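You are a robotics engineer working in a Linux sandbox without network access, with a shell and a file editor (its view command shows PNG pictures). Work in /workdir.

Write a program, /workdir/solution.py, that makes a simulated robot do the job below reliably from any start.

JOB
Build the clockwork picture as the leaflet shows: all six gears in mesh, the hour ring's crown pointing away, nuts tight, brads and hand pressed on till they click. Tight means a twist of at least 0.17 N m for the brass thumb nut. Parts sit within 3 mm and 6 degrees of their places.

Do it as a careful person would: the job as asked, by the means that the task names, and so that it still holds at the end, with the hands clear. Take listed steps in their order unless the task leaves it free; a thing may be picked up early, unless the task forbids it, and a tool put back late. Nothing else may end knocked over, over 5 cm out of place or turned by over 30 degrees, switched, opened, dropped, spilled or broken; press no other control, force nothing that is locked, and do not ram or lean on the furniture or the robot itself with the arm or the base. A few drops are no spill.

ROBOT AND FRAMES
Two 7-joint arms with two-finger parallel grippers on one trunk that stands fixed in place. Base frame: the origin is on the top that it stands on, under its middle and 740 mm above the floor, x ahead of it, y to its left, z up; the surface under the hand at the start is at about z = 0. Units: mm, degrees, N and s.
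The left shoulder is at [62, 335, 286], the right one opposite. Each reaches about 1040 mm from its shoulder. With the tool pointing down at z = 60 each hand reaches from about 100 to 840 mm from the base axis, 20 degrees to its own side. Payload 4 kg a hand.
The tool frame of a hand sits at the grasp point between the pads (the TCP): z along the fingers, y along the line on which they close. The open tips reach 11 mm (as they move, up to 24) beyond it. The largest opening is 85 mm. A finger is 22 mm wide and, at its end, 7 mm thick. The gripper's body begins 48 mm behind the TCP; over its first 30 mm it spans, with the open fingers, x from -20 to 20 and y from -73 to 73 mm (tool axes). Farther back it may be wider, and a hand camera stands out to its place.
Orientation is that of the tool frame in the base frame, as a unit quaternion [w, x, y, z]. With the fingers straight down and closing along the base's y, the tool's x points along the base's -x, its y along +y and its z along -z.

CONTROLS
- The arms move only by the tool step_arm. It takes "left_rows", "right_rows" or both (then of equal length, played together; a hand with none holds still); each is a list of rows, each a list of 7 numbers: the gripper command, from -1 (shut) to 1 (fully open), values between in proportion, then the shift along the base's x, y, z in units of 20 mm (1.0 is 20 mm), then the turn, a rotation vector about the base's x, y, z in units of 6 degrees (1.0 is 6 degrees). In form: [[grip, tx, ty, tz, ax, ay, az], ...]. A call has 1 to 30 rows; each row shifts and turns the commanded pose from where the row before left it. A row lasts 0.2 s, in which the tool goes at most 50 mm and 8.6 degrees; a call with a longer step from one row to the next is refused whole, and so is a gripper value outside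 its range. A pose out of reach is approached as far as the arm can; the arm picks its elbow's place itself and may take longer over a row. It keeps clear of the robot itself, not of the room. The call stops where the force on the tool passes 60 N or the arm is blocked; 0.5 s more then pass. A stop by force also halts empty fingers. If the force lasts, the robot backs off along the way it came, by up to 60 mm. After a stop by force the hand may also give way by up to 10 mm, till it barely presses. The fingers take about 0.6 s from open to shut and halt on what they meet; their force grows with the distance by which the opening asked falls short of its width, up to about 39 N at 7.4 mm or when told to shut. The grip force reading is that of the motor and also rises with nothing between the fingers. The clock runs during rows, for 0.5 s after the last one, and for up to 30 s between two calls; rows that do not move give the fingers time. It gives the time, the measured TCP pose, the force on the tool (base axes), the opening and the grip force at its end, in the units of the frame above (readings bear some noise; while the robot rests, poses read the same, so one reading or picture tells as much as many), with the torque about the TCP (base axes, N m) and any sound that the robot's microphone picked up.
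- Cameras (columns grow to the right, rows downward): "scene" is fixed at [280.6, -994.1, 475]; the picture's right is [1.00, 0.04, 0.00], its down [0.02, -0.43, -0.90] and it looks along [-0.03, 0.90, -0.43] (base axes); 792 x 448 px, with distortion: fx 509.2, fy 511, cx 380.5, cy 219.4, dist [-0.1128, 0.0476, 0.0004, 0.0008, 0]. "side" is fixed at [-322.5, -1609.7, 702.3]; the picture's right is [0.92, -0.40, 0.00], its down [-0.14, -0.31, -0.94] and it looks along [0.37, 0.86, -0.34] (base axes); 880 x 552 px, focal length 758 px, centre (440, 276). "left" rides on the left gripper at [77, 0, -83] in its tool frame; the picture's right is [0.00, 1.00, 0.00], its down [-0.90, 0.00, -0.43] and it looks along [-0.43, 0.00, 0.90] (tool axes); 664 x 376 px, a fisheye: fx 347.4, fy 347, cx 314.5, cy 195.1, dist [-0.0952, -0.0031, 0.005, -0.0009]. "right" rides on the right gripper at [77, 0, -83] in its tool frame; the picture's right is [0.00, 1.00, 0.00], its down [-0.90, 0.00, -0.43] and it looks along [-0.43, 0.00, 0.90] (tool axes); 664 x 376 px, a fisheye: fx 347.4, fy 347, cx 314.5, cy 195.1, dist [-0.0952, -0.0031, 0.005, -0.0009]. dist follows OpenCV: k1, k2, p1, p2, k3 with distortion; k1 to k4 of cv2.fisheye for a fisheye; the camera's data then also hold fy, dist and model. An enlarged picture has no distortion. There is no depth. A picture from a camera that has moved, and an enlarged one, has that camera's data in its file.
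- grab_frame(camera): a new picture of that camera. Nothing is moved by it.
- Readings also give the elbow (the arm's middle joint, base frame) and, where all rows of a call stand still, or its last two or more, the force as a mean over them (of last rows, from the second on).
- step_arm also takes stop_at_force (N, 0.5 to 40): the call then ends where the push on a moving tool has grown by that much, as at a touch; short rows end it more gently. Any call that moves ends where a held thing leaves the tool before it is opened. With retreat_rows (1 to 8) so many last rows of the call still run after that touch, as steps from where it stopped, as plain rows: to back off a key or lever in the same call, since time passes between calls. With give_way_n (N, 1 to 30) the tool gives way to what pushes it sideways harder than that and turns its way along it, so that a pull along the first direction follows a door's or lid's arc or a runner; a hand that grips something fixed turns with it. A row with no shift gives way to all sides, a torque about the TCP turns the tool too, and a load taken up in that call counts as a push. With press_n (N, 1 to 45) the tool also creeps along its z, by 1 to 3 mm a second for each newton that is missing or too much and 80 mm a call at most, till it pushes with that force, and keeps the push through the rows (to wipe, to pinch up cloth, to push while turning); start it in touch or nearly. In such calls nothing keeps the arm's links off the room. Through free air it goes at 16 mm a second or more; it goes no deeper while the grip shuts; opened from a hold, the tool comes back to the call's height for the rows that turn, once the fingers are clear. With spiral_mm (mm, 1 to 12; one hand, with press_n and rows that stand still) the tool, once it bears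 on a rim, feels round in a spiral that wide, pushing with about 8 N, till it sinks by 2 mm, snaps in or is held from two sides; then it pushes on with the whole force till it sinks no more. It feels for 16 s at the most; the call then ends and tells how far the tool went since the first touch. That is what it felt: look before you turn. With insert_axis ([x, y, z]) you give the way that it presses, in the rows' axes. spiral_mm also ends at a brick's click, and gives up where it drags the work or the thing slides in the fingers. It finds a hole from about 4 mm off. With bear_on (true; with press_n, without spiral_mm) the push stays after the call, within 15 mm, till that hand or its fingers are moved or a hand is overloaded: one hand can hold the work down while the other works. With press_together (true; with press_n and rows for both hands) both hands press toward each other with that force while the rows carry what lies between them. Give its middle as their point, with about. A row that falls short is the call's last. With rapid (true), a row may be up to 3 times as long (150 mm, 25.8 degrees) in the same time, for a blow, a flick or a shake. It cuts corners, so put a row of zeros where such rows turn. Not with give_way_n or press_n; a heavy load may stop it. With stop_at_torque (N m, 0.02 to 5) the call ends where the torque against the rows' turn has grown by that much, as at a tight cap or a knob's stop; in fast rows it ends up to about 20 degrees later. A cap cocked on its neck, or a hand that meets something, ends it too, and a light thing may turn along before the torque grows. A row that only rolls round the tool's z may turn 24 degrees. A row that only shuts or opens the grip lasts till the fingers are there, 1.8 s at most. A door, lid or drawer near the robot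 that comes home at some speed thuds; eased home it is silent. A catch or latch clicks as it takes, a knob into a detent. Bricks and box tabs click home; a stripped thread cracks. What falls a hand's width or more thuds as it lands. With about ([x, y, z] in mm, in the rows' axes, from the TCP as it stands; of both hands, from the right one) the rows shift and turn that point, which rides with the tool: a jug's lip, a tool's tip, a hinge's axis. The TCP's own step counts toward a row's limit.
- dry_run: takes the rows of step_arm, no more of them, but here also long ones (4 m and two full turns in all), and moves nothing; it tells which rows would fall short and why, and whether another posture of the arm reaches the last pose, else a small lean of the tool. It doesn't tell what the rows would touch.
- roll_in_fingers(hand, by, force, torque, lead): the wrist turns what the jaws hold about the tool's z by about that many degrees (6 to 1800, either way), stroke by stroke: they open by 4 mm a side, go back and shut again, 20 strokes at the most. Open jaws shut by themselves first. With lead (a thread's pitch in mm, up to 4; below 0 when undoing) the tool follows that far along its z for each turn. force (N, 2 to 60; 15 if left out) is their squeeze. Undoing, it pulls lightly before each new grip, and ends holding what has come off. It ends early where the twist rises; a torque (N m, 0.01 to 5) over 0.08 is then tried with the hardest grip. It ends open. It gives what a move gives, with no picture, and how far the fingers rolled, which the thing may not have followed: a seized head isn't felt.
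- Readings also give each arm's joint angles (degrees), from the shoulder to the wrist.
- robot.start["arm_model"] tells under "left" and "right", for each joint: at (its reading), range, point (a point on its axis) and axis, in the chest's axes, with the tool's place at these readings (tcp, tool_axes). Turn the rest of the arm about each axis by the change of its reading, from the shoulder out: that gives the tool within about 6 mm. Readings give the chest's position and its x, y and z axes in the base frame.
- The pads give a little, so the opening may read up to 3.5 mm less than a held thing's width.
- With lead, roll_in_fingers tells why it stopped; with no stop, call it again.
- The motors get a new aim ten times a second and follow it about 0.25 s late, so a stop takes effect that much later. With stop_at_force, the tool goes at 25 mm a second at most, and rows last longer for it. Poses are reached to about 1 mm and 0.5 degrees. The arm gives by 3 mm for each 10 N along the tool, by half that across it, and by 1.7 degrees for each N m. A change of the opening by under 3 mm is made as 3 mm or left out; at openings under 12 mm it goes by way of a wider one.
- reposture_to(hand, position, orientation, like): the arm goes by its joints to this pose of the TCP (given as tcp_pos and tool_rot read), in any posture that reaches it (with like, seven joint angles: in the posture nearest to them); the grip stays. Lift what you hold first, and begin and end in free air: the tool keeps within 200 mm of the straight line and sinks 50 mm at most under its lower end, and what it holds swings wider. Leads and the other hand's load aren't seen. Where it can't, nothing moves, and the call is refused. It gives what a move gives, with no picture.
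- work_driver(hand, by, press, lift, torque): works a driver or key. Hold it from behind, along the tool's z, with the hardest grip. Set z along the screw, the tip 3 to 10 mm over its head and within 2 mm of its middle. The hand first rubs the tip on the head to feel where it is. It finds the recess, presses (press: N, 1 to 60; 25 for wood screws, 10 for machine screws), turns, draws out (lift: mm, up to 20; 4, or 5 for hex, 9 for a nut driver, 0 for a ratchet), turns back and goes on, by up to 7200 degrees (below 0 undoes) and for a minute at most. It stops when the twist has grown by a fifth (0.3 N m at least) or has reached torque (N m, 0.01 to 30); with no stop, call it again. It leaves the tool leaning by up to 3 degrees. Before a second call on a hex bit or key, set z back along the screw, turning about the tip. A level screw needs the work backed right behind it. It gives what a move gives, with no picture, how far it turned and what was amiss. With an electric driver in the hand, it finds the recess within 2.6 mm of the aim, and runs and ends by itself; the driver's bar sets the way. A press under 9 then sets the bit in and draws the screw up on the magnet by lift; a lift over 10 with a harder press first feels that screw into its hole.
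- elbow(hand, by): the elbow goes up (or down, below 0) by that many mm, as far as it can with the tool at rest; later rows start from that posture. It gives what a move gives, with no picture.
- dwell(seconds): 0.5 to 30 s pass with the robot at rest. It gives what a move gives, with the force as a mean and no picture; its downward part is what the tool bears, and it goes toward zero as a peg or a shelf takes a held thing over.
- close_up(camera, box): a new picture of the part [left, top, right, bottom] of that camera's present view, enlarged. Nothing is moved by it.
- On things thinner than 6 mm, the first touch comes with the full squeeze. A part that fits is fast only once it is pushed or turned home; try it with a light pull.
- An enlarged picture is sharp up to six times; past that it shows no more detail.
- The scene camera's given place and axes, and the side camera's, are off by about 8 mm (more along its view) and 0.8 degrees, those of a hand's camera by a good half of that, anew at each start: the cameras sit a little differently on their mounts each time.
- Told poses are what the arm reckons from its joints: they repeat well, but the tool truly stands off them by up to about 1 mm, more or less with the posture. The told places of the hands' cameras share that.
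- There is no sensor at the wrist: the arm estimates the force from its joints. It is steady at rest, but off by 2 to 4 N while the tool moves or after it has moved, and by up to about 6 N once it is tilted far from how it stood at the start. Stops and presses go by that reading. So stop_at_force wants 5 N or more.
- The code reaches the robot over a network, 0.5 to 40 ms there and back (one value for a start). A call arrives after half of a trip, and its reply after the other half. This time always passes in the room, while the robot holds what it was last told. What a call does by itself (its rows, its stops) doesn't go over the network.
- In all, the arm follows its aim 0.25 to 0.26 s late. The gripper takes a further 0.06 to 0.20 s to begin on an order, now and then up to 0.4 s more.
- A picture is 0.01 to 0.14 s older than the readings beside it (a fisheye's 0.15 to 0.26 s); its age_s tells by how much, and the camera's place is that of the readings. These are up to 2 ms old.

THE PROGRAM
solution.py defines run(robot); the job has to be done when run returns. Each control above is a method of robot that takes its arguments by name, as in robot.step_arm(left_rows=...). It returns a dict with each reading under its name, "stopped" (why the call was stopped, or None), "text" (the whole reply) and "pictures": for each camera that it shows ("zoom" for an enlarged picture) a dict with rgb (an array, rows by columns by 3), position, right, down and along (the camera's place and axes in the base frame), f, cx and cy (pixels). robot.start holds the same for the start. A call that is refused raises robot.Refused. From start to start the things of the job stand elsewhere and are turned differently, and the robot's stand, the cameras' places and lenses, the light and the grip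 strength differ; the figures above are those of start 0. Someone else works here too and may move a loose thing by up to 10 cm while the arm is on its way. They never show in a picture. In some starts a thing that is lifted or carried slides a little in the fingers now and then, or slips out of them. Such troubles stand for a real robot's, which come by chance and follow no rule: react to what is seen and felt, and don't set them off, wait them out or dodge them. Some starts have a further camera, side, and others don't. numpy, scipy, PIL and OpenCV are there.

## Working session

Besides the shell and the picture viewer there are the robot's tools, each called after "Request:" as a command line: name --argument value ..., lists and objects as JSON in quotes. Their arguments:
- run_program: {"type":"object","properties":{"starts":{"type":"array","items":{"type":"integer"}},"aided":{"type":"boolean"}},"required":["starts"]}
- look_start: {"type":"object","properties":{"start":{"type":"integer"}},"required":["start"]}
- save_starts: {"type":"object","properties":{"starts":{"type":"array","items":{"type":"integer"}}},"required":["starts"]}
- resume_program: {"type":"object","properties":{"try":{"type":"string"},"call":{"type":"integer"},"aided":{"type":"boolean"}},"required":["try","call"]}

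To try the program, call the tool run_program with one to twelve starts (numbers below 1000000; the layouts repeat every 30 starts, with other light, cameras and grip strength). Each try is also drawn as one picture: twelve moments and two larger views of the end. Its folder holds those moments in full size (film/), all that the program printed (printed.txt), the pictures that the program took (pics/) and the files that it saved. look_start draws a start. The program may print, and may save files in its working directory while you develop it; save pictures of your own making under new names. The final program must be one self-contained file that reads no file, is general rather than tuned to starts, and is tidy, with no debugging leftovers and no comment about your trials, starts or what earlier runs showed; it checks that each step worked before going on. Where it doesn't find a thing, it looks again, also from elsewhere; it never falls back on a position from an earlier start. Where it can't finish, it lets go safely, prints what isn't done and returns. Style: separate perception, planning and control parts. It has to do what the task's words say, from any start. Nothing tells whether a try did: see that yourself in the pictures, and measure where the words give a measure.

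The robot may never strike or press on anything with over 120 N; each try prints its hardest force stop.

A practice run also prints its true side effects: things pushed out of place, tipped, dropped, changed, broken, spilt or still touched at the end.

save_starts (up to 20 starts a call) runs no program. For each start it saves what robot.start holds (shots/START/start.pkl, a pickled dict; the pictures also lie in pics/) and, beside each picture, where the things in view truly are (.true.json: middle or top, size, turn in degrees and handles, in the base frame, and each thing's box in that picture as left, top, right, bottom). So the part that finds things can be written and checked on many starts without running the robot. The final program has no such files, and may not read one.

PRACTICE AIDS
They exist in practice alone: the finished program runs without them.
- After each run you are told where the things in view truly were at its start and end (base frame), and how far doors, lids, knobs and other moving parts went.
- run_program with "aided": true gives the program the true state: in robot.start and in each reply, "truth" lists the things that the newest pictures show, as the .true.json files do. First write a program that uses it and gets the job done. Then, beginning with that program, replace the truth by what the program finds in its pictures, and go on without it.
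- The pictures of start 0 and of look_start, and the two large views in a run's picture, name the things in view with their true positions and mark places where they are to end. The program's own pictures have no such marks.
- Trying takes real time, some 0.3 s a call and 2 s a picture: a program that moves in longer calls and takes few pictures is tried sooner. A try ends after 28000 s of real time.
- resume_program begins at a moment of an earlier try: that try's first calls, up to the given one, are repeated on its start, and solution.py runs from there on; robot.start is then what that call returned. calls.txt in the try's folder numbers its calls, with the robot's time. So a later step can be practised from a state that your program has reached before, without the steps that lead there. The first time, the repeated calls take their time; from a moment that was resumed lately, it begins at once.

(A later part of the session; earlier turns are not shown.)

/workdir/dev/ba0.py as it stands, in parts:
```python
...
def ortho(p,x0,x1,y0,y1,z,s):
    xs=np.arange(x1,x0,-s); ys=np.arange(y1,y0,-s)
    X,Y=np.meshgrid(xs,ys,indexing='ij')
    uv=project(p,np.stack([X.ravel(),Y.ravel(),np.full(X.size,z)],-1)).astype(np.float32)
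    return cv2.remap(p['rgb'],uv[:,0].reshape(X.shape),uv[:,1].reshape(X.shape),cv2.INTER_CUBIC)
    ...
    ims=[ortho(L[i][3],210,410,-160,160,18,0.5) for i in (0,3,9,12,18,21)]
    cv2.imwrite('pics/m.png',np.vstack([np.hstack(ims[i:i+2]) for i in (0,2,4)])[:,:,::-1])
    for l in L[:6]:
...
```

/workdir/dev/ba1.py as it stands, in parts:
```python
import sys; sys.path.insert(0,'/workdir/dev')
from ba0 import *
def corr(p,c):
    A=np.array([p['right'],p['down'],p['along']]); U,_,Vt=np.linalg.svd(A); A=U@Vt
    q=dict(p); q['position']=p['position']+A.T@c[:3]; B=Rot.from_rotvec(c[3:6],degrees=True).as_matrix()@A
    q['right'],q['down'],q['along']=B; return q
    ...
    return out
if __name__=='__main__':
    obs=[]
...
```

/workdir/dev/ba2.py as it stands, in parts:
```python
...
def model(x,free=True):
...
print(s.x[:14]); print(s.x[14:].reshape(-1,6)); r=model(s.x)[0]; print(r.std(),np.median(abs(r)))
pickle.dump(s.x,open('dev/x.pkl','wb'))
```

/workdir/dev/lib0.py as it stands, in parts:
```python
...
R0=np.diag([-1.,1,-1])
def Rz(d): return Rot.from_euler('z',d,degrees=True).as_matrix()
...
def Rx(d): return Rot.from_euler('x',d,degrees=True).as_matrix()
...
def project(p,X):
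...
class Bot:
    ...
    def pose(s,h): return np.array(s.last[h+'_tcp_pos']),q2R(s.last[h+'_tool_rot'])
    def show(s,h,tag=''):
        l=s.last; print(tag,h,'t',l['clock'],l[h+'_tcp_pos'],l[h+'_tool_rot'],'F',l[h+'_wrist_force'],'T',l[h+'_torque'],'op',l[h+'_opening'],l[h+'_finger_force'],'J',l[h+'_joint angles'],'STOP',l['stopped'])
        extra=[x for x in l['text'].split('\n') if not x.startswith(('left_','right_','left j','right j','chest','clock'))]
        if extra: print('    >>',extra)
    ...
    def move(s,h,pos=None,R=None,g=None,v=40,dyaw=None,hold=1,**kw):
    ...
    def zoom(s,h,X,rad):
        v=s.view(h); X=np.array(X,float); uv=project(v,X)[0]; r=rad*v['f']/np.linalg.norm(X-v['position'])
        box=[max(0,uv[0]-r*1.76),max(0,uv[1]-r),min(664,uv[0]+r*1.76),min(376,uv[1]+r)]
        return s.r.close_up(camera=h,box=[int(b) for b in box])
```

```bash
cd /workdir; cat > dev/meas.py <<'EOF'
import sys; sys.path.insert(0,'/workdir/dev')
from ba1 import *
from scipy.ndimage import map_coordinates
np.set_printoptions(precision=3,suppress=True,linewidth=150)
xb=pickle.load(open('dev/x.pkl','rb'))
def fix(p,c):
    q=corr(p,c); q['cx']+=xb[12]; q['cy']+=xb[13]; q['img']=cv2.GaussianBlur(q['rgb'].astype(np.float32),(0,0),1.0); return q
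def edges(p,X,N,rng):
    uv=project(p,X); d=project(p,X+N*0.05)-uv
    T=np.stack([-N[:,1],N[:,0],0*N[:,0]],-1); t=project(p,X+T*0.05)-uv
    n=np.stack([t[:,1],-t[:,0]],-1); n/=np.linalg.norm(n,axis=1)[:,None]
    s=np.linalg.norm(d,axis=1).mean()/0.05
    o=np.linspace(-rng*s,rng*s,41); q=uv[:,None]+o[None,:,None]*n[:,None]
    g=lambda q:np.stack([map_coordinates(p['img'][...,c],[q[...,1],q[...,0]],order=1,mode='nearest') for c in range(3)],-1)
    G=np.linalg.norm(g(q+n[:,None]*0.7)-g(q-n[:,None]*0.7),axis=-1)
    k=G[:,1:-1].argmax(1)+1; i=np.arange(len(k)); a,b,c=G[i,k-1],G[i,k],G[i,k+1]
    off=o[k]+np.clip(0.5*(a-c)/(a-2*b+c-1e-9),-1,1)*(o[1]-o[0])
    ok=(b>=a)&(b>=c)&(b>3)&(uv.min(1)>3)&(uv[:,0]<660)&(uv[:,1]<p['rgb'].shape[0]-4)
    return uv+off[:,None]*n,n,ok,s
def fit(views,model,x0,rngs=(1.5,0.8,0.4,0.3)):
    x=np.array(x0,float)
    for rng in rngs:
        E=[edges(p,*model(x,i),rng) for i,p in enumerate(views)]
        def res(x): return np.concatenate([(((project(p,model(x,i)[0])-e[0])*e[1]).sum(1)/e[3])[e[2]] for i,(p,e) in enumerate(zip(views,E))]+[1e-3*(x-x0)])
        s=least_squares(res,x,loss='cauchy',f_scale=rng/4); x=s.x
    return x,np.median(abs(s.fun))
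def circ(x,y,z,r,n=60):
    a=np.arange(n)*2*np.pi/n; N=np.stack([np.cos(a),np.sin(a),0*a],-1); return N*r+[x,y,z],N
def grid(p,cx,cy,z,h,px=500):
    s=2*h/px; im=ortho(p,cx-h,cx+h,cy-h,cy+h,z,s)[:px,:px].copy()
    return im
if __name__=='__main__':
    B=[fix(l[3],xb[:6]+xb[14+6*(k//3):20+6*(k//3)]) for k,l in enumerate(L)]
    Z=[p for k,p in enumerate(B) if k%3]
    pins=[(306,76.5),(318,21),(282,-5),(272,-41),(310,-52),(337,-87)]
    for (x,y) in pins:
        V=[p for p in Z if (project(p,[x,y,20])>60).all() and (project(p,[x,y,20])<560).all()]
        c,e=fit(V,lambda x,i:circ(*x),[x,y-0.5,19.5,6],(3,2,1,.5,.3)); print('collar',len(V),c,e, c[:2]-xb[6:8])
        for z in (34,37,40):
            t,e=fit(V,lambda x,i:circ(*x,n=24),[c[0],c[1],z,1.5],(1.0,.5,.3,.3)); print('    top',t,e)
    ims=[grid(B[k],306,76,19.5,20,400) for k in (25,28,22)]+[grid(B[k],254,76,50,20,400) for k in (25,28,22)]
    cv2.imwrite('pics/m.png',np.vstack([np.hstack(ims[:3]),np.hstack(ims[3:])])[:,:,::-1])
EOF
python3 dev/meas.py
```

```text
collar 10 [306.877  76.615  19.985   3.106] 0.11195893191202883 [-7.661 76.5  ]
    top [307.78   77.175  32.539   1.661] 0.06537889366092572
    top [306.49   75.607  38.757   1.095] 0.048334984788687196
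    top [307.069  76.52   39.303   1.61 ] 0.07250391636866375
collar 11 [318.065  21.549  20.141   4.678] 0.11923079901048206 [ 3.528 21.434]
    top [318.334  20.346  34.077   1.331] 0.07037267138256169
    top [318.369  21.254  35.359   1.072] 0.07922944450725293
    top [318.144  21.058  40.509   1.244] 0.0315045474811761
collar 14 [282.647  -4.198  18.209   4.756] 0.10414825075237305 [-31.89   -4.313]
    top [283.615  -4.538  33.906   1.746] 0.08010806340103288
    top [282.783  -3.906  36.969   1.74 ] 0.07936978187071803
    top [282.298  -4.437  38.952   1.112] 0.058726956504977834
collar 10 [271.257 -40.192  18.4     6.348] 0.11794983864756725 [-43.281 -40.307]
    top [271.889 -39.985  34.476   2.107] 0.06318305874626337
    top [271.705 -39.871  37.382   1.162] 0.0583858760905165
    top [271.15  -40.641  40.136   1.564] 0.039763618411721616
collar 10 [310.261 -53.224  20.049   4.363] 0.08621686893771147 [ -4.276 -53.339]
    top [310.543 -53.754  34.757   1.52 ] 0.06444092399174452
    top [310.019 -53.079  37.647   1.622] 0.059634260833296746
    top [310.397 -53.335  38.927   1.513] 0.08239412354809258
collar 10 [337.048 -86.959  18.411   5.131] 0.12962558951241637 [ 22.51  -87.074]
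    top [337.377 -86.605  33.828   1.189] 0.11297877624201293
    top [337.003 -86.731  37.265   1.214] 0.07301718216131915
    top [337.846 -87.467  38.43    1.193] 0.0796013918506997
```

View /workdir/pics/m.png

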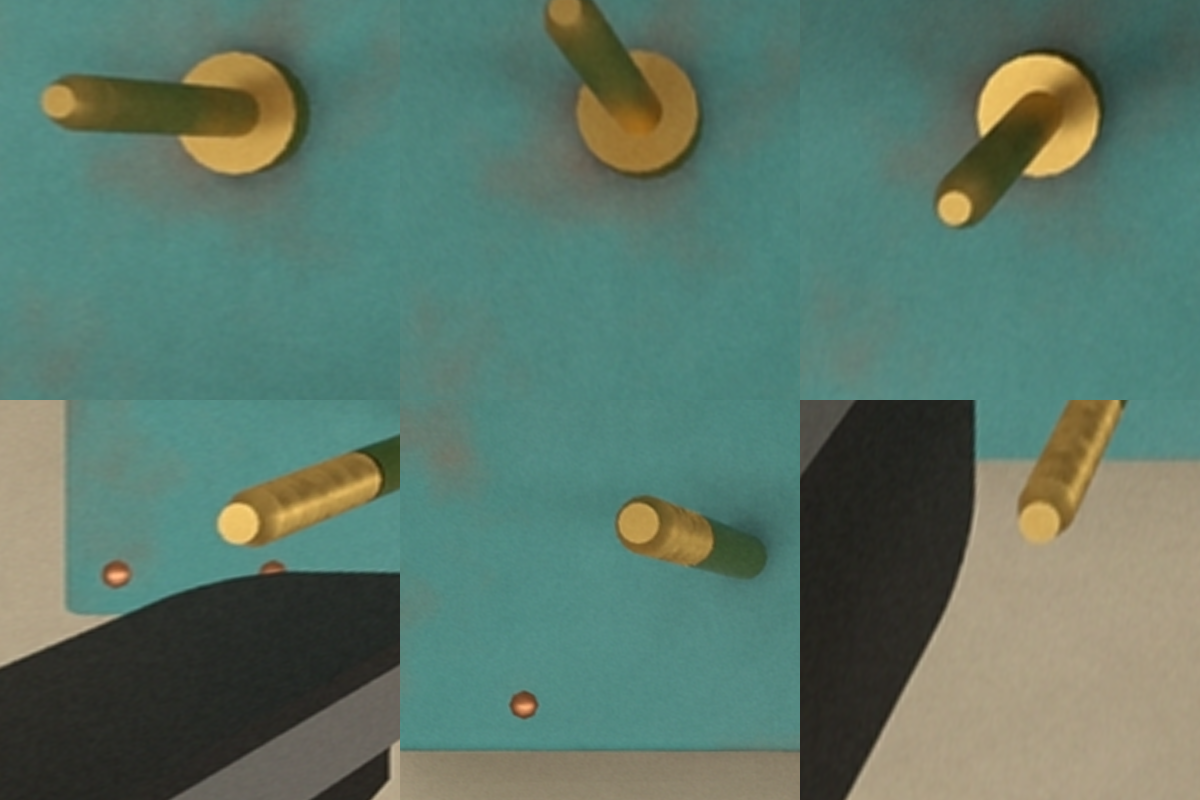

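```bash
cd /workdir; cat > dev/meas2.py <<'EOF'
import sys; sys.path.insert(0,'/workdir/dev')
from meas import *
B=[fix(l[3],xb[:6]+xb[14+6*(k//3):20+6*(k//3)]) for k,l in enumerate(L)]
Z=[p for k,p in enumerate(B) if k%3]
def vis(X): return [p for p in Z if (project(p,X)>40).all() and (project(p,X)<600).all()]
def bright(V,x,y,zs,r):
    best=None
    for z in zs:
      for dx in np.arange(-1.5,1.6,.3):
        for dy in np.arange(-1.5,1.6,.3):
            s=0
            for p in V:
                a=project(p,circ(x+dx,y+dy,z,r*0.75,16)[0]); b=project(p,circ(x+dx,y+dy,z,r*1.3,16)[0])
                f=lambda q:map_coordinates(p['img'][...,0],[q[:,1],q[:,0]],order=1,mode='nearest')
                s+=np.median(f(a)-f(b))
            if best is None or s>best[0]: best=(s,x+dx,y+dy,z)
    return best[1:]
toB=lambda c:Rz(-xb[9])[:2,:2]@(c[:2]-xb[6:8])
out=[]
for (x,y) in [(307,76.5),(318.5,21),(282.5,-4),(271.5,-40.5),(310,-53.5),(337,-87)]:
    V=vis([x,y,20]); c=bright(V,x,y,[19,19.5,20],6)
    c,e=fit(V,lambda x,i:circ(*x),[*c,6],(.5,.3,.2)); print('collar',len(V),c,e,toB(c))
    V=vis([x,y,40]); t=bright(V,c[0],c[1],np.arange(36,42,.5),1.5)
    t,e=fit(V,lambda x,i:circ(*x,n=24),[*t,1.5],(.4,.3,.2)); print('    top',t,e,toB(t)); out.append(toB(t))
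for (x,y) in [(253,76.5),(361,76.5)]:
    V=vis([x,y,50]); t=bright(V,x,y,np.arange(47,55,.5),2)
    t,e=fit(V,lambda x,i:circ(*x,n=24),[*t,2],(.4,.3,.2)); print('stud top',t,e,toB(t))
print(np.linalg.norm(np.diff(out,axis=0),axis=1), np.degrees(np.arctan2(*np.diff(out,axis=0).T[::-1])))
EOF
python3 dev/meas2.py
cat > dev/meas3.py <<'EOF'
import sys; sys.path.insert(0,'/workdir/dev')
from meas import *
M=pickle.load(open('runs/004_start4/log.pkl','rb'))
V=[fix(l[3],xb[:6]) for l in M]
if __name__=='__main__':
    def g(k,x,y,z,h):
        im=grid(V[k],x,y,z,h,520); s=260/h
        step=5 if h<50 else 10
        for r in np.arange(step,h*1.2,step): cv2.circle(im,(260,260),int(r*s),(0,0,255),1)
        return im
    ims=[g(0,144,25,6,36),g(3,292,184,6,20),g(6,233,199,14,12),g(9,364,198,14,15),g(12,265,296,14,78),g(15,447,30,10,12)]
    cv2.imwrite('pics/m.png',np.vstack([np.hstack(ims[:3]),np.hstack(ims[3:])])[:,:,::-1])
EOF
python3 dev/meas3.py
```

```text
collar 10 [308.731  76.046  19.84    6.138] 0.08345973700953535 [-5.893 75.924]
    top [306.817  76.477  37.171   1.662] 0.013989396790971238 [-7.807 76.353]
collar 14 [317.054  20.907  19.127   6.101] 0.07852172990322515 [ 2.493 20.795]
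    top [317.438  19.806  41.986   1.569] 0.04269356283490021 [ 2.878 19.694]
collar 17 [284.119  -3.318  18.476   5.73 ] 0.06942115946154814 [-30.415  -3.468]
    top [282.824  -3.922  36.86    1.723] 0.04968555831043985 [-31.709  -4.074]
collar 10 [269.913 -39.28   18.863   6.051] 0.011338711973374169 [-44.579 -39.447]
    top [271.167 -38.27   41.276   1.627] 0.01863080228469165 [-43.326 -38.435]
collar 10 [311.666 -53.436  19.865   5.7  ] 0.055330646327960094 [ -2.81  -53.554]
    top [311.325 -51.966  36.231   1.449] 0.05190426872437491 [ -3.153 -52.085]
collar 10 [338.169 -88.167  20.255   6.113] 0.08324522929620327 [ 23.732 -88.255]
    top [339.415 -88.743  39.133   1.544] 0.05803095134815287 [ 24.979 -88.83 ]
stud top [253.403  75.221  47.488   1.734] 0.014486738659470904 [-61.22   75.036]
stud top [362.189  74.813  52.334   1.778] 0.038115494183696114 [47.566 74.752]
[57.657 41.966 36.272 42.429 46.278] [ -79.32  -145.504 -108.68   -18.766  -52.563]
```

View /workdir/pics/m.png

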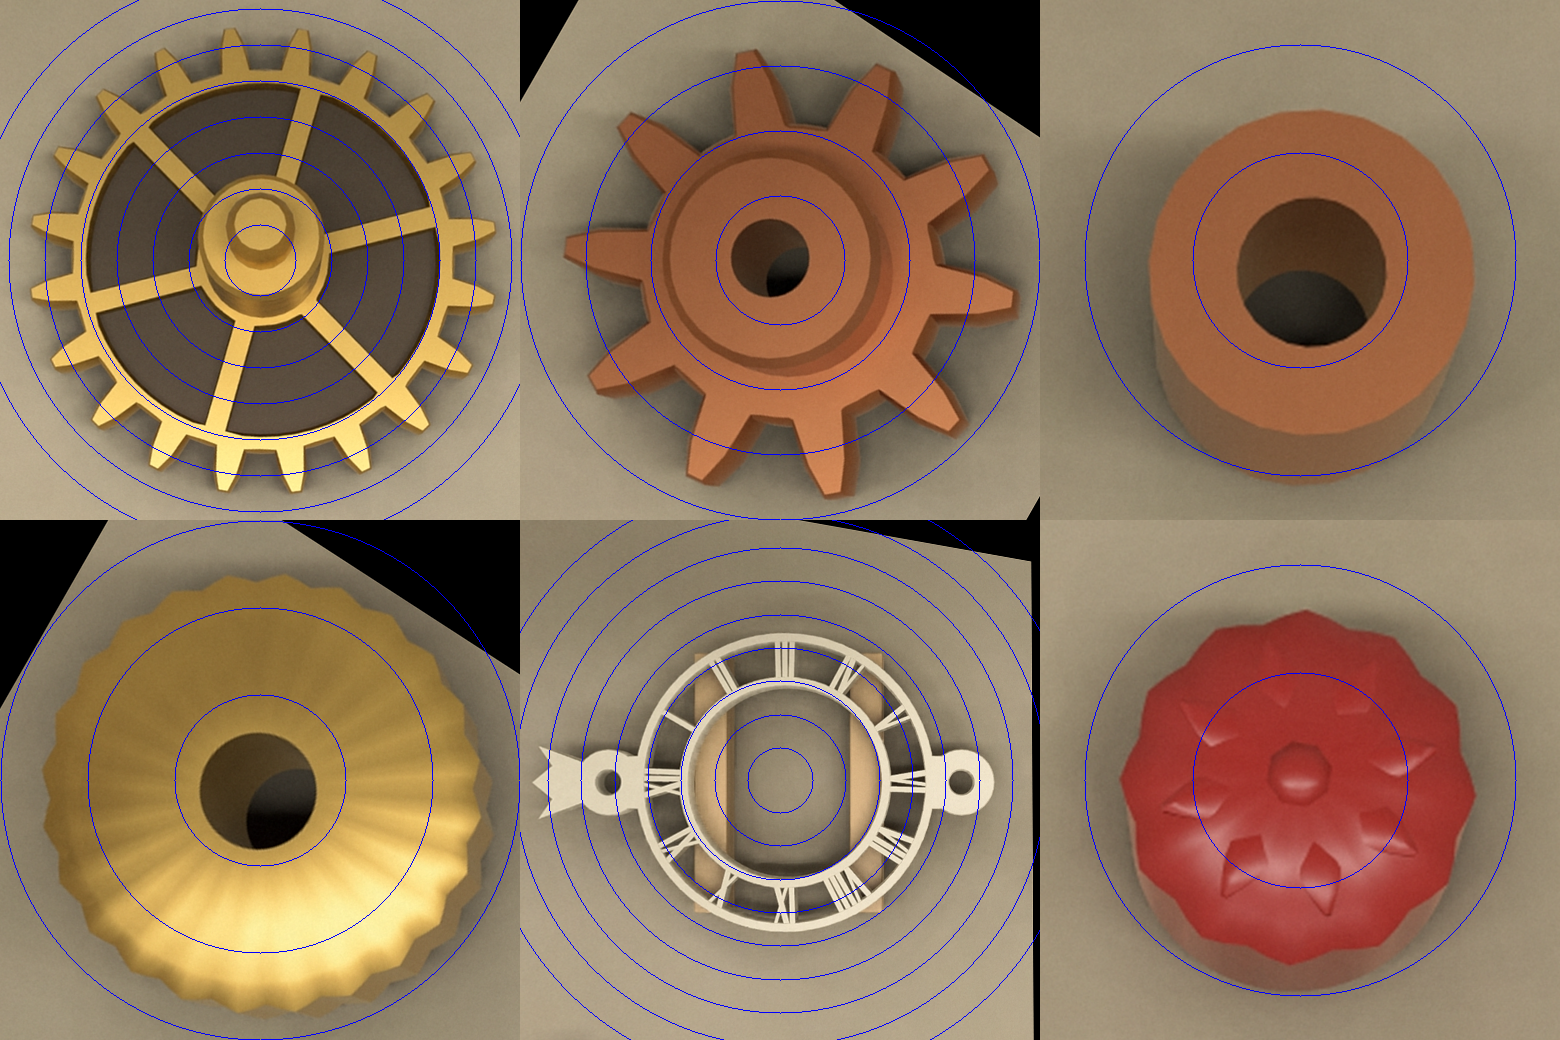

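```bash
cd /workdir; sed -i 's/for (x,y) in \[(307,76.5),(318.5,21),(282.5,-4),(271.5,-40.5),(310,-53.5),(337,-87)\]:/for (x,y) in np.array([(307,76.5),(318.5,19),(282.5,-6),(272.5,-43),(311,-56),(338,-90)])+[7.6,-3.6]:/; s/\[(253,76.5),(361,76.5)\]/[(261.5,72),(368,72)]/; s/np.arange(-1.5,1.6,.3)/np.arange(-2.4,2.5,.4)/g' dev/meas2.py; python3 dev/meas2.py
cat > dev/meas4.py <<'EOF'
import sys; sys.path.insert(0,'/workdir/dev')
from meas3 import *
def gear(x,y,z,ph,N,rr,rp,rt,wr,wp,wt):
    P=[];Nn=[]
    for k in range(N):
        R=Rz(ph+360/N*k)
        for s in(-1,1):
            for (a,b) in (((rr,wr),(rp,wp)),((rp,wp),(rt,wt))):
                for t in(.3,.7):
                    P.append(R@[a[0]+t*(b[0]-a[0]),s*(a[1]+t*(b[1]-a[1])),0]); n=np.array([a[1]-b[1],s*(b[0]-a[0]),0]); Nn.append(R@n/np.linalg.norm(n))
        P.append(R@[rt,0,0]); Nn.append(R@[1,0,0])
        R=Rz(ph+360/N*(k+.5)); P.append(R@[rr,0,0]); Nn.append(R@[1,0,0])
    return np.array(P)+[x,y,z],np.array(Nn)
def per(f,n):  # free xy per view
    return lambda x,i:f(x,i)
for name,ks,x0 in (('g3 bore',(3,4,5),[292,184,14,2.85]),('g3 hubtop',(3,4,5),[292,184,14,7.2]),('spacer bore',(6,7,8),[232.5,198.5,14,3.5]),('spacer out',(6,7,8),[232.5,198.5,14,7.5]),
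   ('nut bore',(9,10,11),[363.5,198,14,3.4]),('nut out',(9,10,11),[363.5,198,14,12.5]),('g1 top',(0,1,2),[144,25,28,3.2]),('g1 hub',(0,1,2),[144,25,20,7.2]),('g1 rim',(0,1,2),[144,25,5.5,24.4]),
   ('ring o',(12,13,14),[264.5,294.5,14,45]),('ring oi',(12,13,14),[264.5,294.5,14,42.5]),('ring i',(12,13,14),[264.5,294.5,14,29]),('ring io',(12,13,14),[264.5,294.5,14,32]),('ring h1',(12,13,14),[264.5,241.5,14,3.8]),('ring h2',(12,13,14),[264.5,347.5,14,3.8]),('ring l1',(12,13,14),[264.5,241.5,14,10]),
   ('brad',(15,16,17),[446,30,10,8]),('brad boss',(15,16,17),[446.5,30,11,1.4])):
    print(name,*fit([V[k] for k in ks],lambda x,i:circ(*x),x0,(1,.6,.4,.3)))
x,e=fit([V[k] for k in (3,4,5)],lambda x,i:gear(*x[:4],10,*x[4:]),[291.5,183.5,5,-169-180,11.3,15,17.5,2.1,1.6,.6],(1,.6,.4,.3)); print(x,e)
x,e=fit([V[k] for k in (0,1,2)],lambda x,i:gear(*x[:4],20,*x[4:]),[144,24.7,5.5,-136,26.3,30,32.5,2.1,1.6,.6],(1,.6,.4,.3)); print(x,e)
EOF
python3 dev/meas4.py
```

```text
collar 10 [314.695  72.104  20.03    6.015] 0.0491431519209662 [ 0.076 71.988]
    top [314.676  72.104  38.948   1.39 ] 0.04648560089244694 [ 0.057 71.989]
collar 15 [326.663  15.491  20.057   6.023] 0.0532186269954055 [12.108 15.39 ]
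    top [326.665  15.484  40.946   1.412] 0.05022913632786296 [12.11  15.383]
collar 16 [291.495  -9.053  20.051   6.02 ] 0.0477272279211809 [-23.032  -9.194]
    top [291.497  -9.049  40.927   1.406] 0.04113397290438654 [-23.03  -9.19]
collar 10 [281.892 -44.694  20.057   6.016] 0.04221741078029961 [-32.594 -44.846]
    top [281.903 -44.683  40.967   1.406] 0.03836984802702901 [-32.583 -44.835]
collar 10 [319.827 -57.069  20.027   6.012] 0.04373152780648794 [  5.355 -57.178]
    top [319.849 -57.059  40.984   1.406] 0.043284005355993214 [  5.377 -57.169]
collar 10 [346.219 -90.894  20.009   6.013] 0.053132827453328924 [ 31.785 -90.973]
    top [346.232 -90.881  40.992   1.408] 0.05085382075951584 [ 31.799 -90.96 ]
stud top [261.721  72.172  50.027   1.996] 0.03281511633637699 [-52.898  71.996]
stud top [367.678  72.117  50.001   1.997] 0.06189138609615663 [53.058 72.062]
[57.875 42.879 36.903 39.913 42.895] [ -77.979 -145.035 -105.003  -17.999  -51.978]
g3 bore [291.258 183.51   13.858   2.842] 0.024196266584463434
g3 hubtop [291.009 183.236  14.487   7.273] 0.05995344802054868
spacer bore [232.504 198.605  13.59    3.439] 0.0982889749761755
spacer out [232.495 198.595  13.612   7.502] 0.09625350738075505
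nut bore [363.455 198.183  13.591   3.368] 0.021264085941394895
nut out [363.519 198.141  12.491  12.529] 0.12544713904618904
g1 top [144.233  24.758  27.493   3.113] 0.05611299626407927
g1 hub [143.951  24.74   21.511   7.289] 0.060311669791817846
g1 rim [144.228  24.7     5.162  24.6  ] 0.05583923714945037
ring o [264.471 294.577  14.002  44.842] 0.06600265855698687
ring oi [264.44  294.537  14.16   42.227] 0.08979777301964335
ring i [264.464 294.552  14.255  29.026] 0.08274552637044555
ring io [264.477 294.531  13.947  31.693] 0.08060019204158764
ring h1 [264.432 241.611  14.553   3.803] 0.0485125599695905
ring h2 [264.492 347.698  13.734   3.839] 0.07190413099039084
ring l1 [264.432 241.707  14.424   9.793] 0.04898318117638192
brad [447.283  29.83    7.711   8.054] 0.11262638403943143
brad boss [447.678  29.975   9.939   1.223] 0.1023968438496437
[ 291.255  183.506    5.811 -348.719   11.182   14.931   17.32     1.88     1.392    0.61 ] 0.031587843158291225
[ 144.237   24.696    5.203 -135.812   26.311   29.983   32.482    1.938    1.405    0.631] 0.05234399397103887
```

```bash
cd /workdir; cat > solution.py <<'EOF'
import sys,os; sys.path.insert(0,'/workdir/dev')
from lib0 import *
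import pickle
def G(w): return w/42.5-1
def run(robot):
    b=Bot(robot); log=[]
    def rec(tag,h,r):
        log.append((tag,h,b.pose(h),list(r['pictures'].values())[0]))
    h='left'
    b.move('right',[380,-330,250],dyaw=60); b.show('right')
    b.move('right',[330,-300,150],dyaw=-8); b.show('right')
    b.move(h,[400,100,200],dyaw=60); b.show(h)
    b.last=robot.elbow(hand=h,by=150); b.show(h,'elbow')
    r=robot.dry_run(left_rows=[[1,-10,8,-8,0,0,0],[1,-3,0,0,0,0,0],[1,0,-14,0,0,0,0],[1,-4,-4,0,0,0,0]]); print(r.keys(),r['text'])
    r=robot.dry_run(left_rows=[[1,0,0,-2,0,0,5]]); print(r['text'])
    b.move(h,[420,110,60],Rz(0)@R0); b.show(h)
    for w in (85,50,30,16,0):
        b.move(h,[420,110,31 if w<85 else 19],Rz(0)@R0,g=G(w),hold=5); b.show(h,'above')
        b.step(h,[[G(w),0,0,-0.03,0,0,0]]*28,stop_at_force=6); b.show(h,'touch %d'%w)
        b.last=robot.dwell(seconds=0.5); b.show(h,'dwell')
        b.move(h,[420,110,45],Rz(0)@R0)
    b.move(h,[330,60,120],Rz(0)@R0,g=1,hold=5); b.show(h)
    p=robot.start['pictures']['side']
    for yaw in (0,90):
        b.move(h,[330,60,120],Rz(yaw)@R0,g=1 if yaw==0 else G(24),hold=5); b.show(h)
        b.move('right',[330,-300,250],Rx(65)@Rz(90)@R0); b.show('right')
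        rec('hand','right',robot.grab_frame(camera='right')); log[-1]+=(b.pose(h),)
        rec('hand','right',b.zoom('right',[330,60,230],90)); log[-1]+=(b.pose(h),)
    pickle.dump(log,open('log.pkl','wb'))
EOF
```

```text
(no output)
```

Request:
run_program --starts '[4]'

```text
start 4: the program ran to its end; ended at 60 s after 36 calls; force stops 0; side effects: none; picture: runs/005_start4/film.png
truly, at the start (base frame, mm): largest brass gear middle [144.0, 25.0, 14.0], turned -136.0 degrees; large pewter gear middle [128.0, -456.0, 7.0], turned -116.0 degrees; smallest copper gear middle [292.0, 184.0, 7.0], turned -169.0 degrees; medium brass gear middle [121.0, -136.0, 7.0], turned -94.0 degrees; small pewter gear middle [316.0, -327.0, 7.0], turned 108.0 degrees; broad copper gear middle [311.0, -218.0, 7.0], turned -31.0 degrees; copper spacer middle [233.0, 199.0, 7.0], turned 161.0 degrees; copper spacer middle [400.0, 352.0, 7.0], turned -95.0 degrees; hour ring middle [265.0, 302.0, 12.0], turned 0.0 degrees; enamel brad middle [300.0, -389.0, 6.0], turned -167.0 degrees; enamel brad middle [164.0, -55.0, 6.0], turned -39.0 degrees; enamel brad middle [460.0, -170.0, 6.0], turned 146.0 degrees; enamel brad middle [447.0, 30.0, 6.0], turned -123.0 degrees; enamel brad middle [169.0, 369.0, 6.0], turned 131.0 degrees; brass thumb nut middle [318.0, 486.0, 7.0], turned 3.0 degrees; brass thumb nut middle [364.0, 198.0, 7.0], turned 39.0 degrees
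truly, at the end (base frame, mm): largest brass gear middle [144.0, 25.0, 14.0], turned -136.0 degrees; large pewter gear middle [128.0, -456.0, 7.0], turned -116.0 degrees; smallest copper gear middle [292.0, 184.0, 7.0], turned -169.0 degrees; medium brass gear middle [121.0, -136.0, 7.0], turned -94.0 degrees; small pewter gear middle [316.0, -327.0, 7.0], turned 108.0 degrees; broad copper gear middle [311.0, -218.0, 7.0], turned -31.0 degrees; copper spacer middle [233.0, 199.0, 7.0], turned 161.0 degrees; copper spacer middle [400.0, 352.0, 7.0], turned -95.0 degrees; hour ring middle [265.0, 302.0, 12.0], turned 0.0 degrees; enamel brad middle [300.0, -389.0, 6.0], turned -167.0 degrees; enamel brad middle [164.0, -55.0, 6.0], turned -39.0 degrees; enamel brad middle [460.0, -170.0, 6.0], turned 146.0 degrees; enamel brad middle [447.0, 30.0, 6.0], turned -123.0 degrees; enamel brad middle [169.0, 369.0, 6.0], turned 131.0 degrees; brass thumb nut middle [318.0, 486.0, 7.0], turned 3.0 degrees; brass thumb nut middle [364.0, 198.0, 7.0], turned 39.0 degrees
 now lies on the row's line, as far along as the tool got
    >> ["stopped in row 17 (left hand): the force on the tool changed by as much as was asked; the commanded pose now lies on the row's line, as far along as the tool got"]
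dwell left t 40.2 [420.6, 109.9, 24.4] [-0.003, -0.001, 1.0, -0.003] F [0.5, -1.3, -1.2] T [0.06, 0.03, -0.02] op 16.4 0.0 J [10.8, 44.5, -29.9, 110.2, 36.5, 35.1, 115.6] STOP None
above left t 42.9 [420.5, 110.3, 31.3] [0.002, -0.001, 1.0, 0.001] F [-0.6, -1.4, 0.1] T [0.15, -0.18, -0.14] op 0.0 29.9 J [11.1, 43.5, -30.1, 110.3, 36.6, 35.9, 115.1] STOP None
touch 0 left t 47.0 [420.1, 110.2, 24.0] [0.002, -0.001, 1.0, 0.001] F [0.9, -1.5, 0.4] T [0.19, 0.11, -0.17] op 0.0 29.8 J [11.5, 44.3, -29.5, 110.4, 37.3, 35.0, 114.5] STOP stopped in row 18 (left hand): the force on the tool changed by as much as was asked; the commanded pose now lies on the row's line, as far along as the tool got
    >> ["stopped in row 18 (left hand): the force on the tool changed by as much as was asked; the commanded pose now lies on the row's line, as far along as the tool got"]
dwell left t 48.0 [420.3, 110.3, 24.0] [0.002, -0.001, 1.0, 0.001] F [0.8, -1.4, -0.1] T [0.2, 0.08, -0.17] op 0.0 29.4 J [11.5, 44.3, -29.4, 110.5, 37.3, 34.9, 114.5] STOP None
 left t 51.2 [329.4, 59.9, 119.2] [0.002, 0.003, 1.0, -0.001] F [0.1, 0.5, -0.4] T [-0.13, -0.02, -0.25] op 84.6 0.1 J [16.9, 30.7, -39.1, 113.8, 27.5, 44.6, 108.2] STOP None
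 left t 53.0 [330.2, 59.9, 120.2] [0.002, -0.002, 1.0, -0.002] F [0.0, 1.2, -0.1] T [-0.27, 0.03, -0.2] op 84.6 0.0 J [16.8, 30.7, -39.1, 113.6, 27.3, 44.8, 108.0] STOP None
 right t 55.5 [329.0, -299.2, 240.4] [0.341, -0.589, 0.647, 0.342] F [1.6, -0.1, 0.5] T [-0.33, 0.1, 0.7] op 85.0 0.1 J [-41.4, 117.4, -175.4, 122.5, 52.7, 115.9, 175.4] STOP None
    >> ['right hand out of reach, approached as far as the arm can: row 10 (row 10: joint 3, 6, 7 at its end (1 is at the shoulder); short by 9.0 mm and 7.0 degrees)']
 left t 59.5 [330.2, 59.6, 120.1] [0.002, 0.708, -0.706, 0.001] F [-0.2, -1.8, -1.4] T [0.09, -0.04, -0.08] op 24.6 0.1 J [33.1, 26.0, -15.5, 114.0, 9.8, 41.2, 35.5] STOP None
 right t 60.3 [327.7, -298.2, 241.7] [0.343, -0.588, 0.646, 0.344] F [1.6, 0.5, 0.7] T [-0.33, 0.21, 0.74] op 85.0 0.0 J [-41.4, 117.5, -175.5, 122.7, 52.5, 115.6, 175.2] STOP None
    >> ['right hand out of reach, approached as far as the arm can: row 1 (row 1: joint 3, 6, 7 at its end (1 is at the shoulder); short by 4.0 mm and 4.0 degrees)']
```

```bash
cd /workdir; cut -c1-700 runs/005_start4/printed.txt; python3 -c "
import cv2,numpy as np,pickle
L=pickle.load(open('runs/005_start4/log.pkl','rb'))
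cv2.imwrite('pics/m.png',np.hstack([L[1][3]['rgb'],L[3][3]['rgb']])[:,:,::-1])
"
```

```text
 right t 2.4 [379.9, -330.5, 251.0] [0.001, -0.5, 0.866, -0.002] F [0.4, 0.7, -0.5] T [-0.42, 0.19, 0.03] op 85.0 0.1 J [-53.1, 56.8, -112.5, 110.5, 51.2, 96.3, 173.6] STOP None
 right t 3.7 [329.6, -300.2, 148.9] [-0.001, -0.438, 0.899, 0.0] F [0.6, -0.7, 0.2] T [-0.29, 0.07, 0.14] op 85.0 0.0 J [-49.0, 58.3, -102.6, 129.1, 57.6, 79.3, 151.3] STOP None
 left t 6.0 [401.0, 99.7, 200.3] [-0.001, -0.501, 0.866, 0.001] F [-0.6, -2.0, -0.6] T [0.35, -0.07, 0.15] op 85.0 0.1 J [16.4, 22.7, -23.9, 101.4, 10.5, 58.3, 75.6] STOP None
elbow left t 6.9 [401.1, 99.8, 200.5] [-0.001, -0.501, 0.866, 0.001] F [-0.6, -2.0, -0.6] T [0.34, -0.07, 0.14] op 85.0 0.0 J [16.3, 22.6, -23.9, 101.5, 10.5, 58.3, 75.7] STOP None
    >> ['left hand out of reach, approached as far as the arm can: row 1']
dict_keys(['stopped', 'text', 'left hand would fall short', 'pictures']) left hand would fall short: row 1, 2, 3 (row 1: joint 4 at its end (1 is at the shoulder); short by 72.0 mm and 0.0 degrees; another posture of the arm reaches the last pose)
every row is in reach
 left t 9.3 [419.2, 110.2, 59.0] [-0.001, 0.001, 1.0, -0.003] F [0.8, -1.4, -1.0] T [0.13, -0.04, -0.06] op 85.0 0.2 J [9.3, 40.4, -32.2, 109.5, 32.5, 39.4, 119.0] STOP None
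above left t 11.2 [420.1, 110.0, 19.5] [0.001, 0.0, 1.0, 0.002] F [0.2, -0.4, 0.8] T [0.09, 0.07, -0.05] op 85.0 0.1 J [12.5, 44.6, -28.0, 110.4, 36.5, 34.1, 115.3] STOP None
touch 85 left t 15.8 [420.5, 110.2, 11.0] [0.0, 0.0, 1.0, 0.001] F [0.3, -0.3, -1.2] T [0.09, 0.13, -0.02] op 85.0 0.1 J [12.8, 45.6, -27.3, 110.5, 37.3, 33.0, 114.7] STOP stopped in row 20 (left hand): the force on the tool changed by as much as was asked; the commanded pose now lies on the row's line, as far along as the tool got
    >> ["stopped in row 20 (left hand): the force on the tool changed by as much as was asked; the commanded pose now lies on the row's line, as far along as the tool got"]
dwell left t 16.9 [420.6, 110.0, 11.0] [0.0, 0.0, 1.0, 0.001] F [0.2, -0.7, -1.8] T [0.11, 0.12, -0.03] op 85.0 0.0 J [12.9, 45.6, -27.3, 110.5, 37.3, 33.0, 114.7] STOP None
above left t 19.5 [419.4, 110.3, 30.4] [0.001, 0.0, 1.0, 0.002] F [1.3, -1.1, -0.4] T [0.11, 0.23, 0.11] op 50.3 0.0 J [11.5, 43.4, -29.5, 110.3, 35.8, 35.7, 115.7] STOP None
touch 50 left t 24.1 [419.7, 110.4, 21.1] [0.001, 0.0, 1.0, 0.001] F [-0.4, -1.5, 0.6] T [0.19, 0.14, -0.03] op 50.3 0.0 J [12.0, 44.5, -28.6, 110.5, 36.7, 34.4, 115.1] STOP stopped in row 20 (left hand): the force on the tool changed by as much as was asked; the commanded pose now lies on the row's line, as far along as the tool got
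    >> ["stopped in row 20 (left hand): the force on the tool changed by as much as was asked; the commanded pose now lies on the row's line, as far along as the tool got"]
dwell left t 25.1 [419.7, 110.4, 21.1] [0.001, 0.0, 1.0, 0.002] F [-0.5, -1.7, 0.3] T [0.2, 0.13, -0.04] op 50.3 0.1 J [12.1, 44.5, -28.6, 110.5, 36.7, 34.4, 115.0] STOP None
above left t 27.8 [420.7, 109.6, 30.6] [-0.003, -0.001, 1.0, 0.001] F [-0.1, -1.6, -0.6] T [0.16, -0.08, 0.07] op 30.4 0.0 J [11.0, 43.8, -30.1, 109.7, 35.7, 36.4, 116.1] STOP None
touch 30 left t 31.6 [420.5, 110.0, 23.7] [-0.003, -0.001, 1.0, 0.001] F [-0.3, 0.6, 0.8] T [-0.12, -0.1, 0.02] op 30.4 0.0 J [11.4, 44.5, -29.5, 110.0, 36.4, 35.4, 115.6] STOP stopped in row 16 (left hand): the force on the tool changed by as much as was asked; the commanded pose now lies on the row's line, as far along as the tool got
    >> ["stopped in row 16 (left hand): the force on the tool changed by as much as was asked; the commanded pose now lies on the row's line, as far along as the tool got"]
dwell left t 32.6 [420.6, 109.9, 23.7] [-0.003, -0.001, 1.0, 0.001] F [-0.1, 0.4, 0.4] T [-0.09, -0.1, 0.02] op 30.4 0.1 J [11.4, 44.6, -29.5, 109.9, 36.4, 35.4, 115.6] STOP None
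above left t 35.3 [420.4, 110.0, 30.6] [-0.003, -0.001, 1.0, -0.003] F [0.2, -1.6, -0.7] T [0.14, -0.11, 0.0] op 16.4 0.1 J [10.4, 43.8, -30.5, 110.1, 35.9, 35.9, 116.1] STOP None
touch 16 left t 39.2 [420.4, 109.8, 24.4] [-0.003, -0.001, 1.0, -0.003] F [0.4, -1.4, -0.9] T [0.05, 0.04, -0.01] op 16.4 0.1 J [10.8, 44.5, -29.9, 110.2, 36.5, 35.1, 115.6] STOP stopped in row 17 (left hand): the force on the tool changed by as much as was asked; the commanded pose now lies on the row's line, as far along as the tool got
    >> ["stopped in row 17 (left hand): the force on the tool changed by as much as was asked; the commanded pose now lies on the row's line, as far along as the tool got"]
dwell left t 40.2 [420.6, 109.9, 24.4] [-0.003, -0.001, 1.0, -0.003] F [0.5, -1.3, -1.2] T [0.06, 0.03, -0.02] op 16.4 0.0 J [10.8, 44.5, -29.9, 110.2, 36.5, 35.1, 115.6] STOP None
above left t 42.9 [420.5, 110.3, 31.3] [0.002, -0.001, 1.0, 0.001] F [-0.6, -1.4, 0.1] T [0.15, -0.18, -0.14] op 0.0 29.9 J [11.1, 43.5, -30.1, 110.3, 36.6, 35.9, 115.1] STOP None
touch 0 left t 47.0 [420.1, 110.2, 24.0] [0.002, -0.001, 1.0, 0.001] F [0.9, -1.5, 0.4] T [0.19, 0.11, -0.17] op 0.0 29.8 J [11.5, 44.3, -29.5, 110.4, 37.3, 35.0, 114.5] STOP stopped in row 18 (left hand): the force on the tool changed by as much as was asked; the commanded pose now lies on the row's line, as far along as the tool got
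    >> ["stopped in row 18 (left hand): the force on the tool changed by as much as was asked; the commanded pose now lies on the row's line, as far along as the tool got"]
dwell left t 48.0 [420.3, 110.3, 24.0] [0.002, -0.001, 1.0, 0.001] F [0.8, -1.4, -0.1] T [0.2, 0.08, -0.17] op 0.0 29.4 J [11.5, 44.3, -29.4, 110.5, 37.3, 34.9, 114.5] STOP None
 left t 51.2 [329.4, 59.9, 119.2] [0.002, 0.003, 1.0, -0.001] F [0.1, 0.5, -0.4] T [-0.13, -0.02, -0.25] op 84.6 0.1 J [16.9, 30.7, -39.1, 113.8, 27.5, 44.6, 108.2] STOP None
 left t 53.0 [330.2, 59.9, 120.2] [0.002, -0.002, 1.0, -0.002] F [0.0, 1.2, -0.1] T [-0.27, 0.03, -0.2] op 84.6 0.0 J [16.8, 30.7, -39.1, 113.6, 27.3, 44.8, 108.0] STOP None
 right t 55.5 [329.0, -299.2, 240.4] [0.341, -0.589, 0.647, 0.342] F [1.6, -0.1, 0.5] T [-0.33, 0.1, 0.7] op 85.0 0.1 J [-41.4, 117.4, -175.4, 122.5, 52.7, 115.9, 175.4] STOP None
    >> ['right hand out of reach, approached as far as the arm can: row 10 (row 10: joint 3, 6, 7 at its end (1 is at the shoulder); short by 9.0 mm and 7.0 degrees)']
 left t 59.5 [330.2, 59.6, 120.1] [0.002, 0.708, -0.706, 0.001] F [-0.2, -1.8, -1.4] T [0.09, -0.04, -0.08] op 24.6 0.1 J [33.1, 26.0, -15.5, 114.0, 9.8, 41.2, 35.5] STOP None
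 right t 60.3 [327.7, -298.2, 241.7] [0.343, -0.588, 0.646, 0.344] F [1.6, 0.5, 0.7] T [-0.33, 0.21, 0.74] op 85.0 0.0 J [-41.4, 117.5, -175.5, 122.7, 52.5, 115.6, 175.2] STOP None
    >> ['right hand out of reach, approached as far as the arm can: row 1 (row 1: joint 3, 6, 7 at its end (1 is at the shoulder); short by 4.0 mm and 4.0 degrees)']
```

View /workdir/pics/m.png

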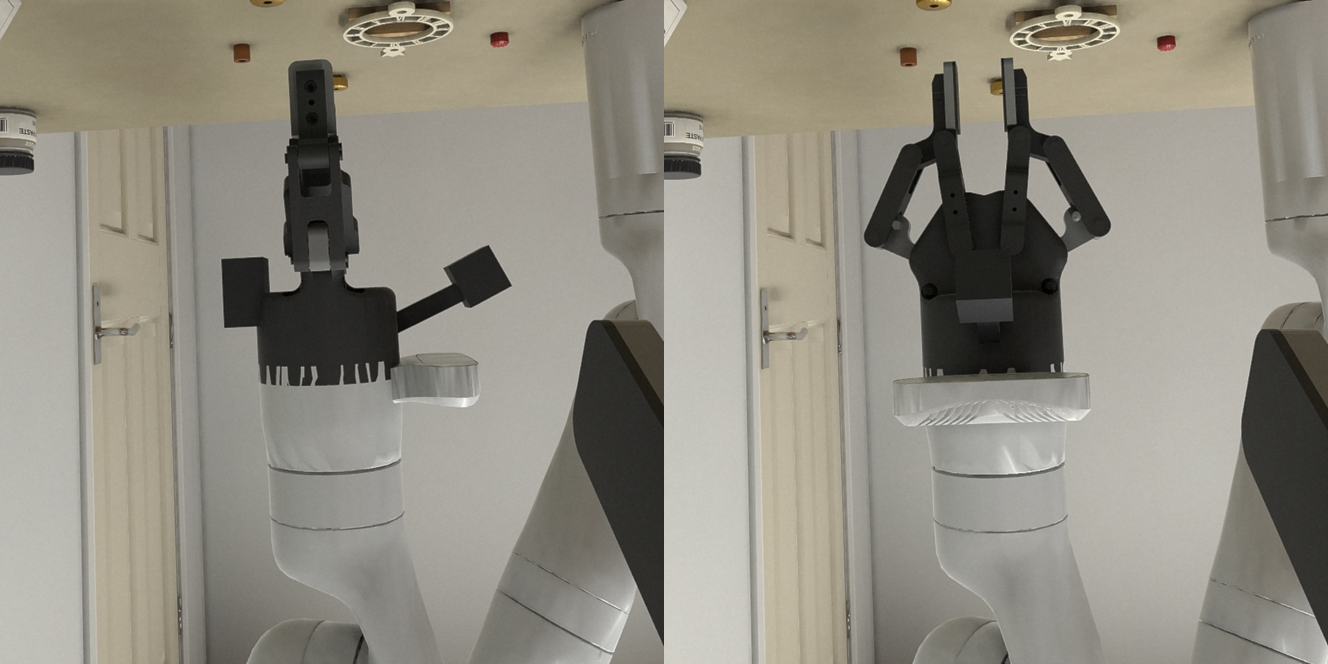

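```bash
cd /workdir; cat >> dev/lib0.py <<'EOF'
def G(w): return w/42.5-1
def short(b,h,tag=''):
    l=b.last; extra=[x for x in l['text'].split('\n') if not x.startswith(('left_','right_','left j','right j','chest','clock'))]
    print(tag,h[0],'t',l['clock'],l[h+'_tcp_pos'],'F',l[h+'_wrist_force'],'T',l[h+'_torque'],'op',l[h+'_opening'],l[h+'_finger_force'],[e[:330] for e in extra])
def settle(b,h,P,R,n=3):
    for i in range(n):
        e=np.array(P)-b.pose(h)[0]
        if np.linalg.norm(e)<0.25: break
        b.move(h,P,R); short(b,h,'  settle')
EOF
cat > solution.py <<'EOF'
import sys,os; sys.path.insert(0,'/workdir/dev')
from lib0 import *
import pickle
def run(robot):
    b=Bot(robot); log=[]; h='left'
    def rec(tag,r): log.append((tag,h,b.pose(h),list(r['pictures'].values())[0]))
    def inhand(tag,rad):
        P,R=b.pose(h); rec(tag,b.zoom(h,P+R@[0,0,20],rad/1.76))
    def pick(tag,xy,w,tip,yaw,rad):
        R=Rz(yaw)@R0; z=tip+24.5
        b.move(h,[*b.pose(h)[0][:2],105]); b.move(h,[*xy,105],R,g=G(w+16)); b.move(h,[*xy,z],R); settle(b,h,[*xy,z],R); inhand(tag+' open',rad)
        b.move(h,g=-1,hold=0); short(b,h,tag+' grip'); inhand(tag+' shut',rad)
        b.move(h,[*xy,105],R); short(b,h,tag+' lift')
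    def place(tag,xy,ztop,zend,yaw,tip,rad,F=10):
        R=Rz(yaw)@R0; o=tip+24.5
        b.move(h,[*xy,105],R); b.move(h,[*xy,ztop+3+o],R); settle(b,h,[*xy,ztop+3+o],R); inhand(tag+' over',rad); rec(tag+' full',robot.grab_frame(camera=h))
        n=int(ztop+3-zend+3)
        b.step(h,[[-1,0,0,-0.05,0,0,0]]*n,stop_at_force=F); short(b,h,tag+' down, want z %.1f'%(zend+o)); inhand(tag+' down',rad)
    def leave(w):
        b.move(h,g=G(w+10),hold=3); b.move(h,[*b.pose(h)[0][:2],105]); short(b,h,'left')
    b.move('right',[400,-450,280],dyaw=-60)
    b.move(h,[330,100,150],dyaw=60)
    pick('g1',[144.2,24.7],16,8,20,42); place('g1',[314.7,72.1],39,20,60,8,42); leave(16)
    pick('g3',[291.3,183.5],16,7,60,25); place('g3',[291.5,-9.05],41,20,60,7,25); leave(16)
    pick('brad',[447.3,29.9],16,1.5,45,18); place('brad',[291.5,-9.05],41,34,60,1.5,18,F=6)
    for F in (10,20,30,40):
        b.step(h,[[-1,0,0,0,0,0,0]]*6,press_n=F); short(b,h,'press %d'%F)
    inhand('brad pressed',25); leave(16)
    pick('spacer',[399.8,352],15,3,90,18); place('spacer',[367.7,72.1],50,18+6,60,3,18); leave(15)
    pick('nut',[363.5,198.2],25,2,60,22); place('nut',[367.7,72.1],50,44,60,2,22,F=6)
    for i in range(4):
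        b.last=robot.roll_in_fingers(hand=h,by=720,lead=1.5,torque=0.25); short(b,h,'roll'); print(b.last['text'][-500:]); inhand('roll',30)
    leave(25)
    pickle.dump(log,open('log.pkl','wb'))
EOF
```

```text
(no output)
```

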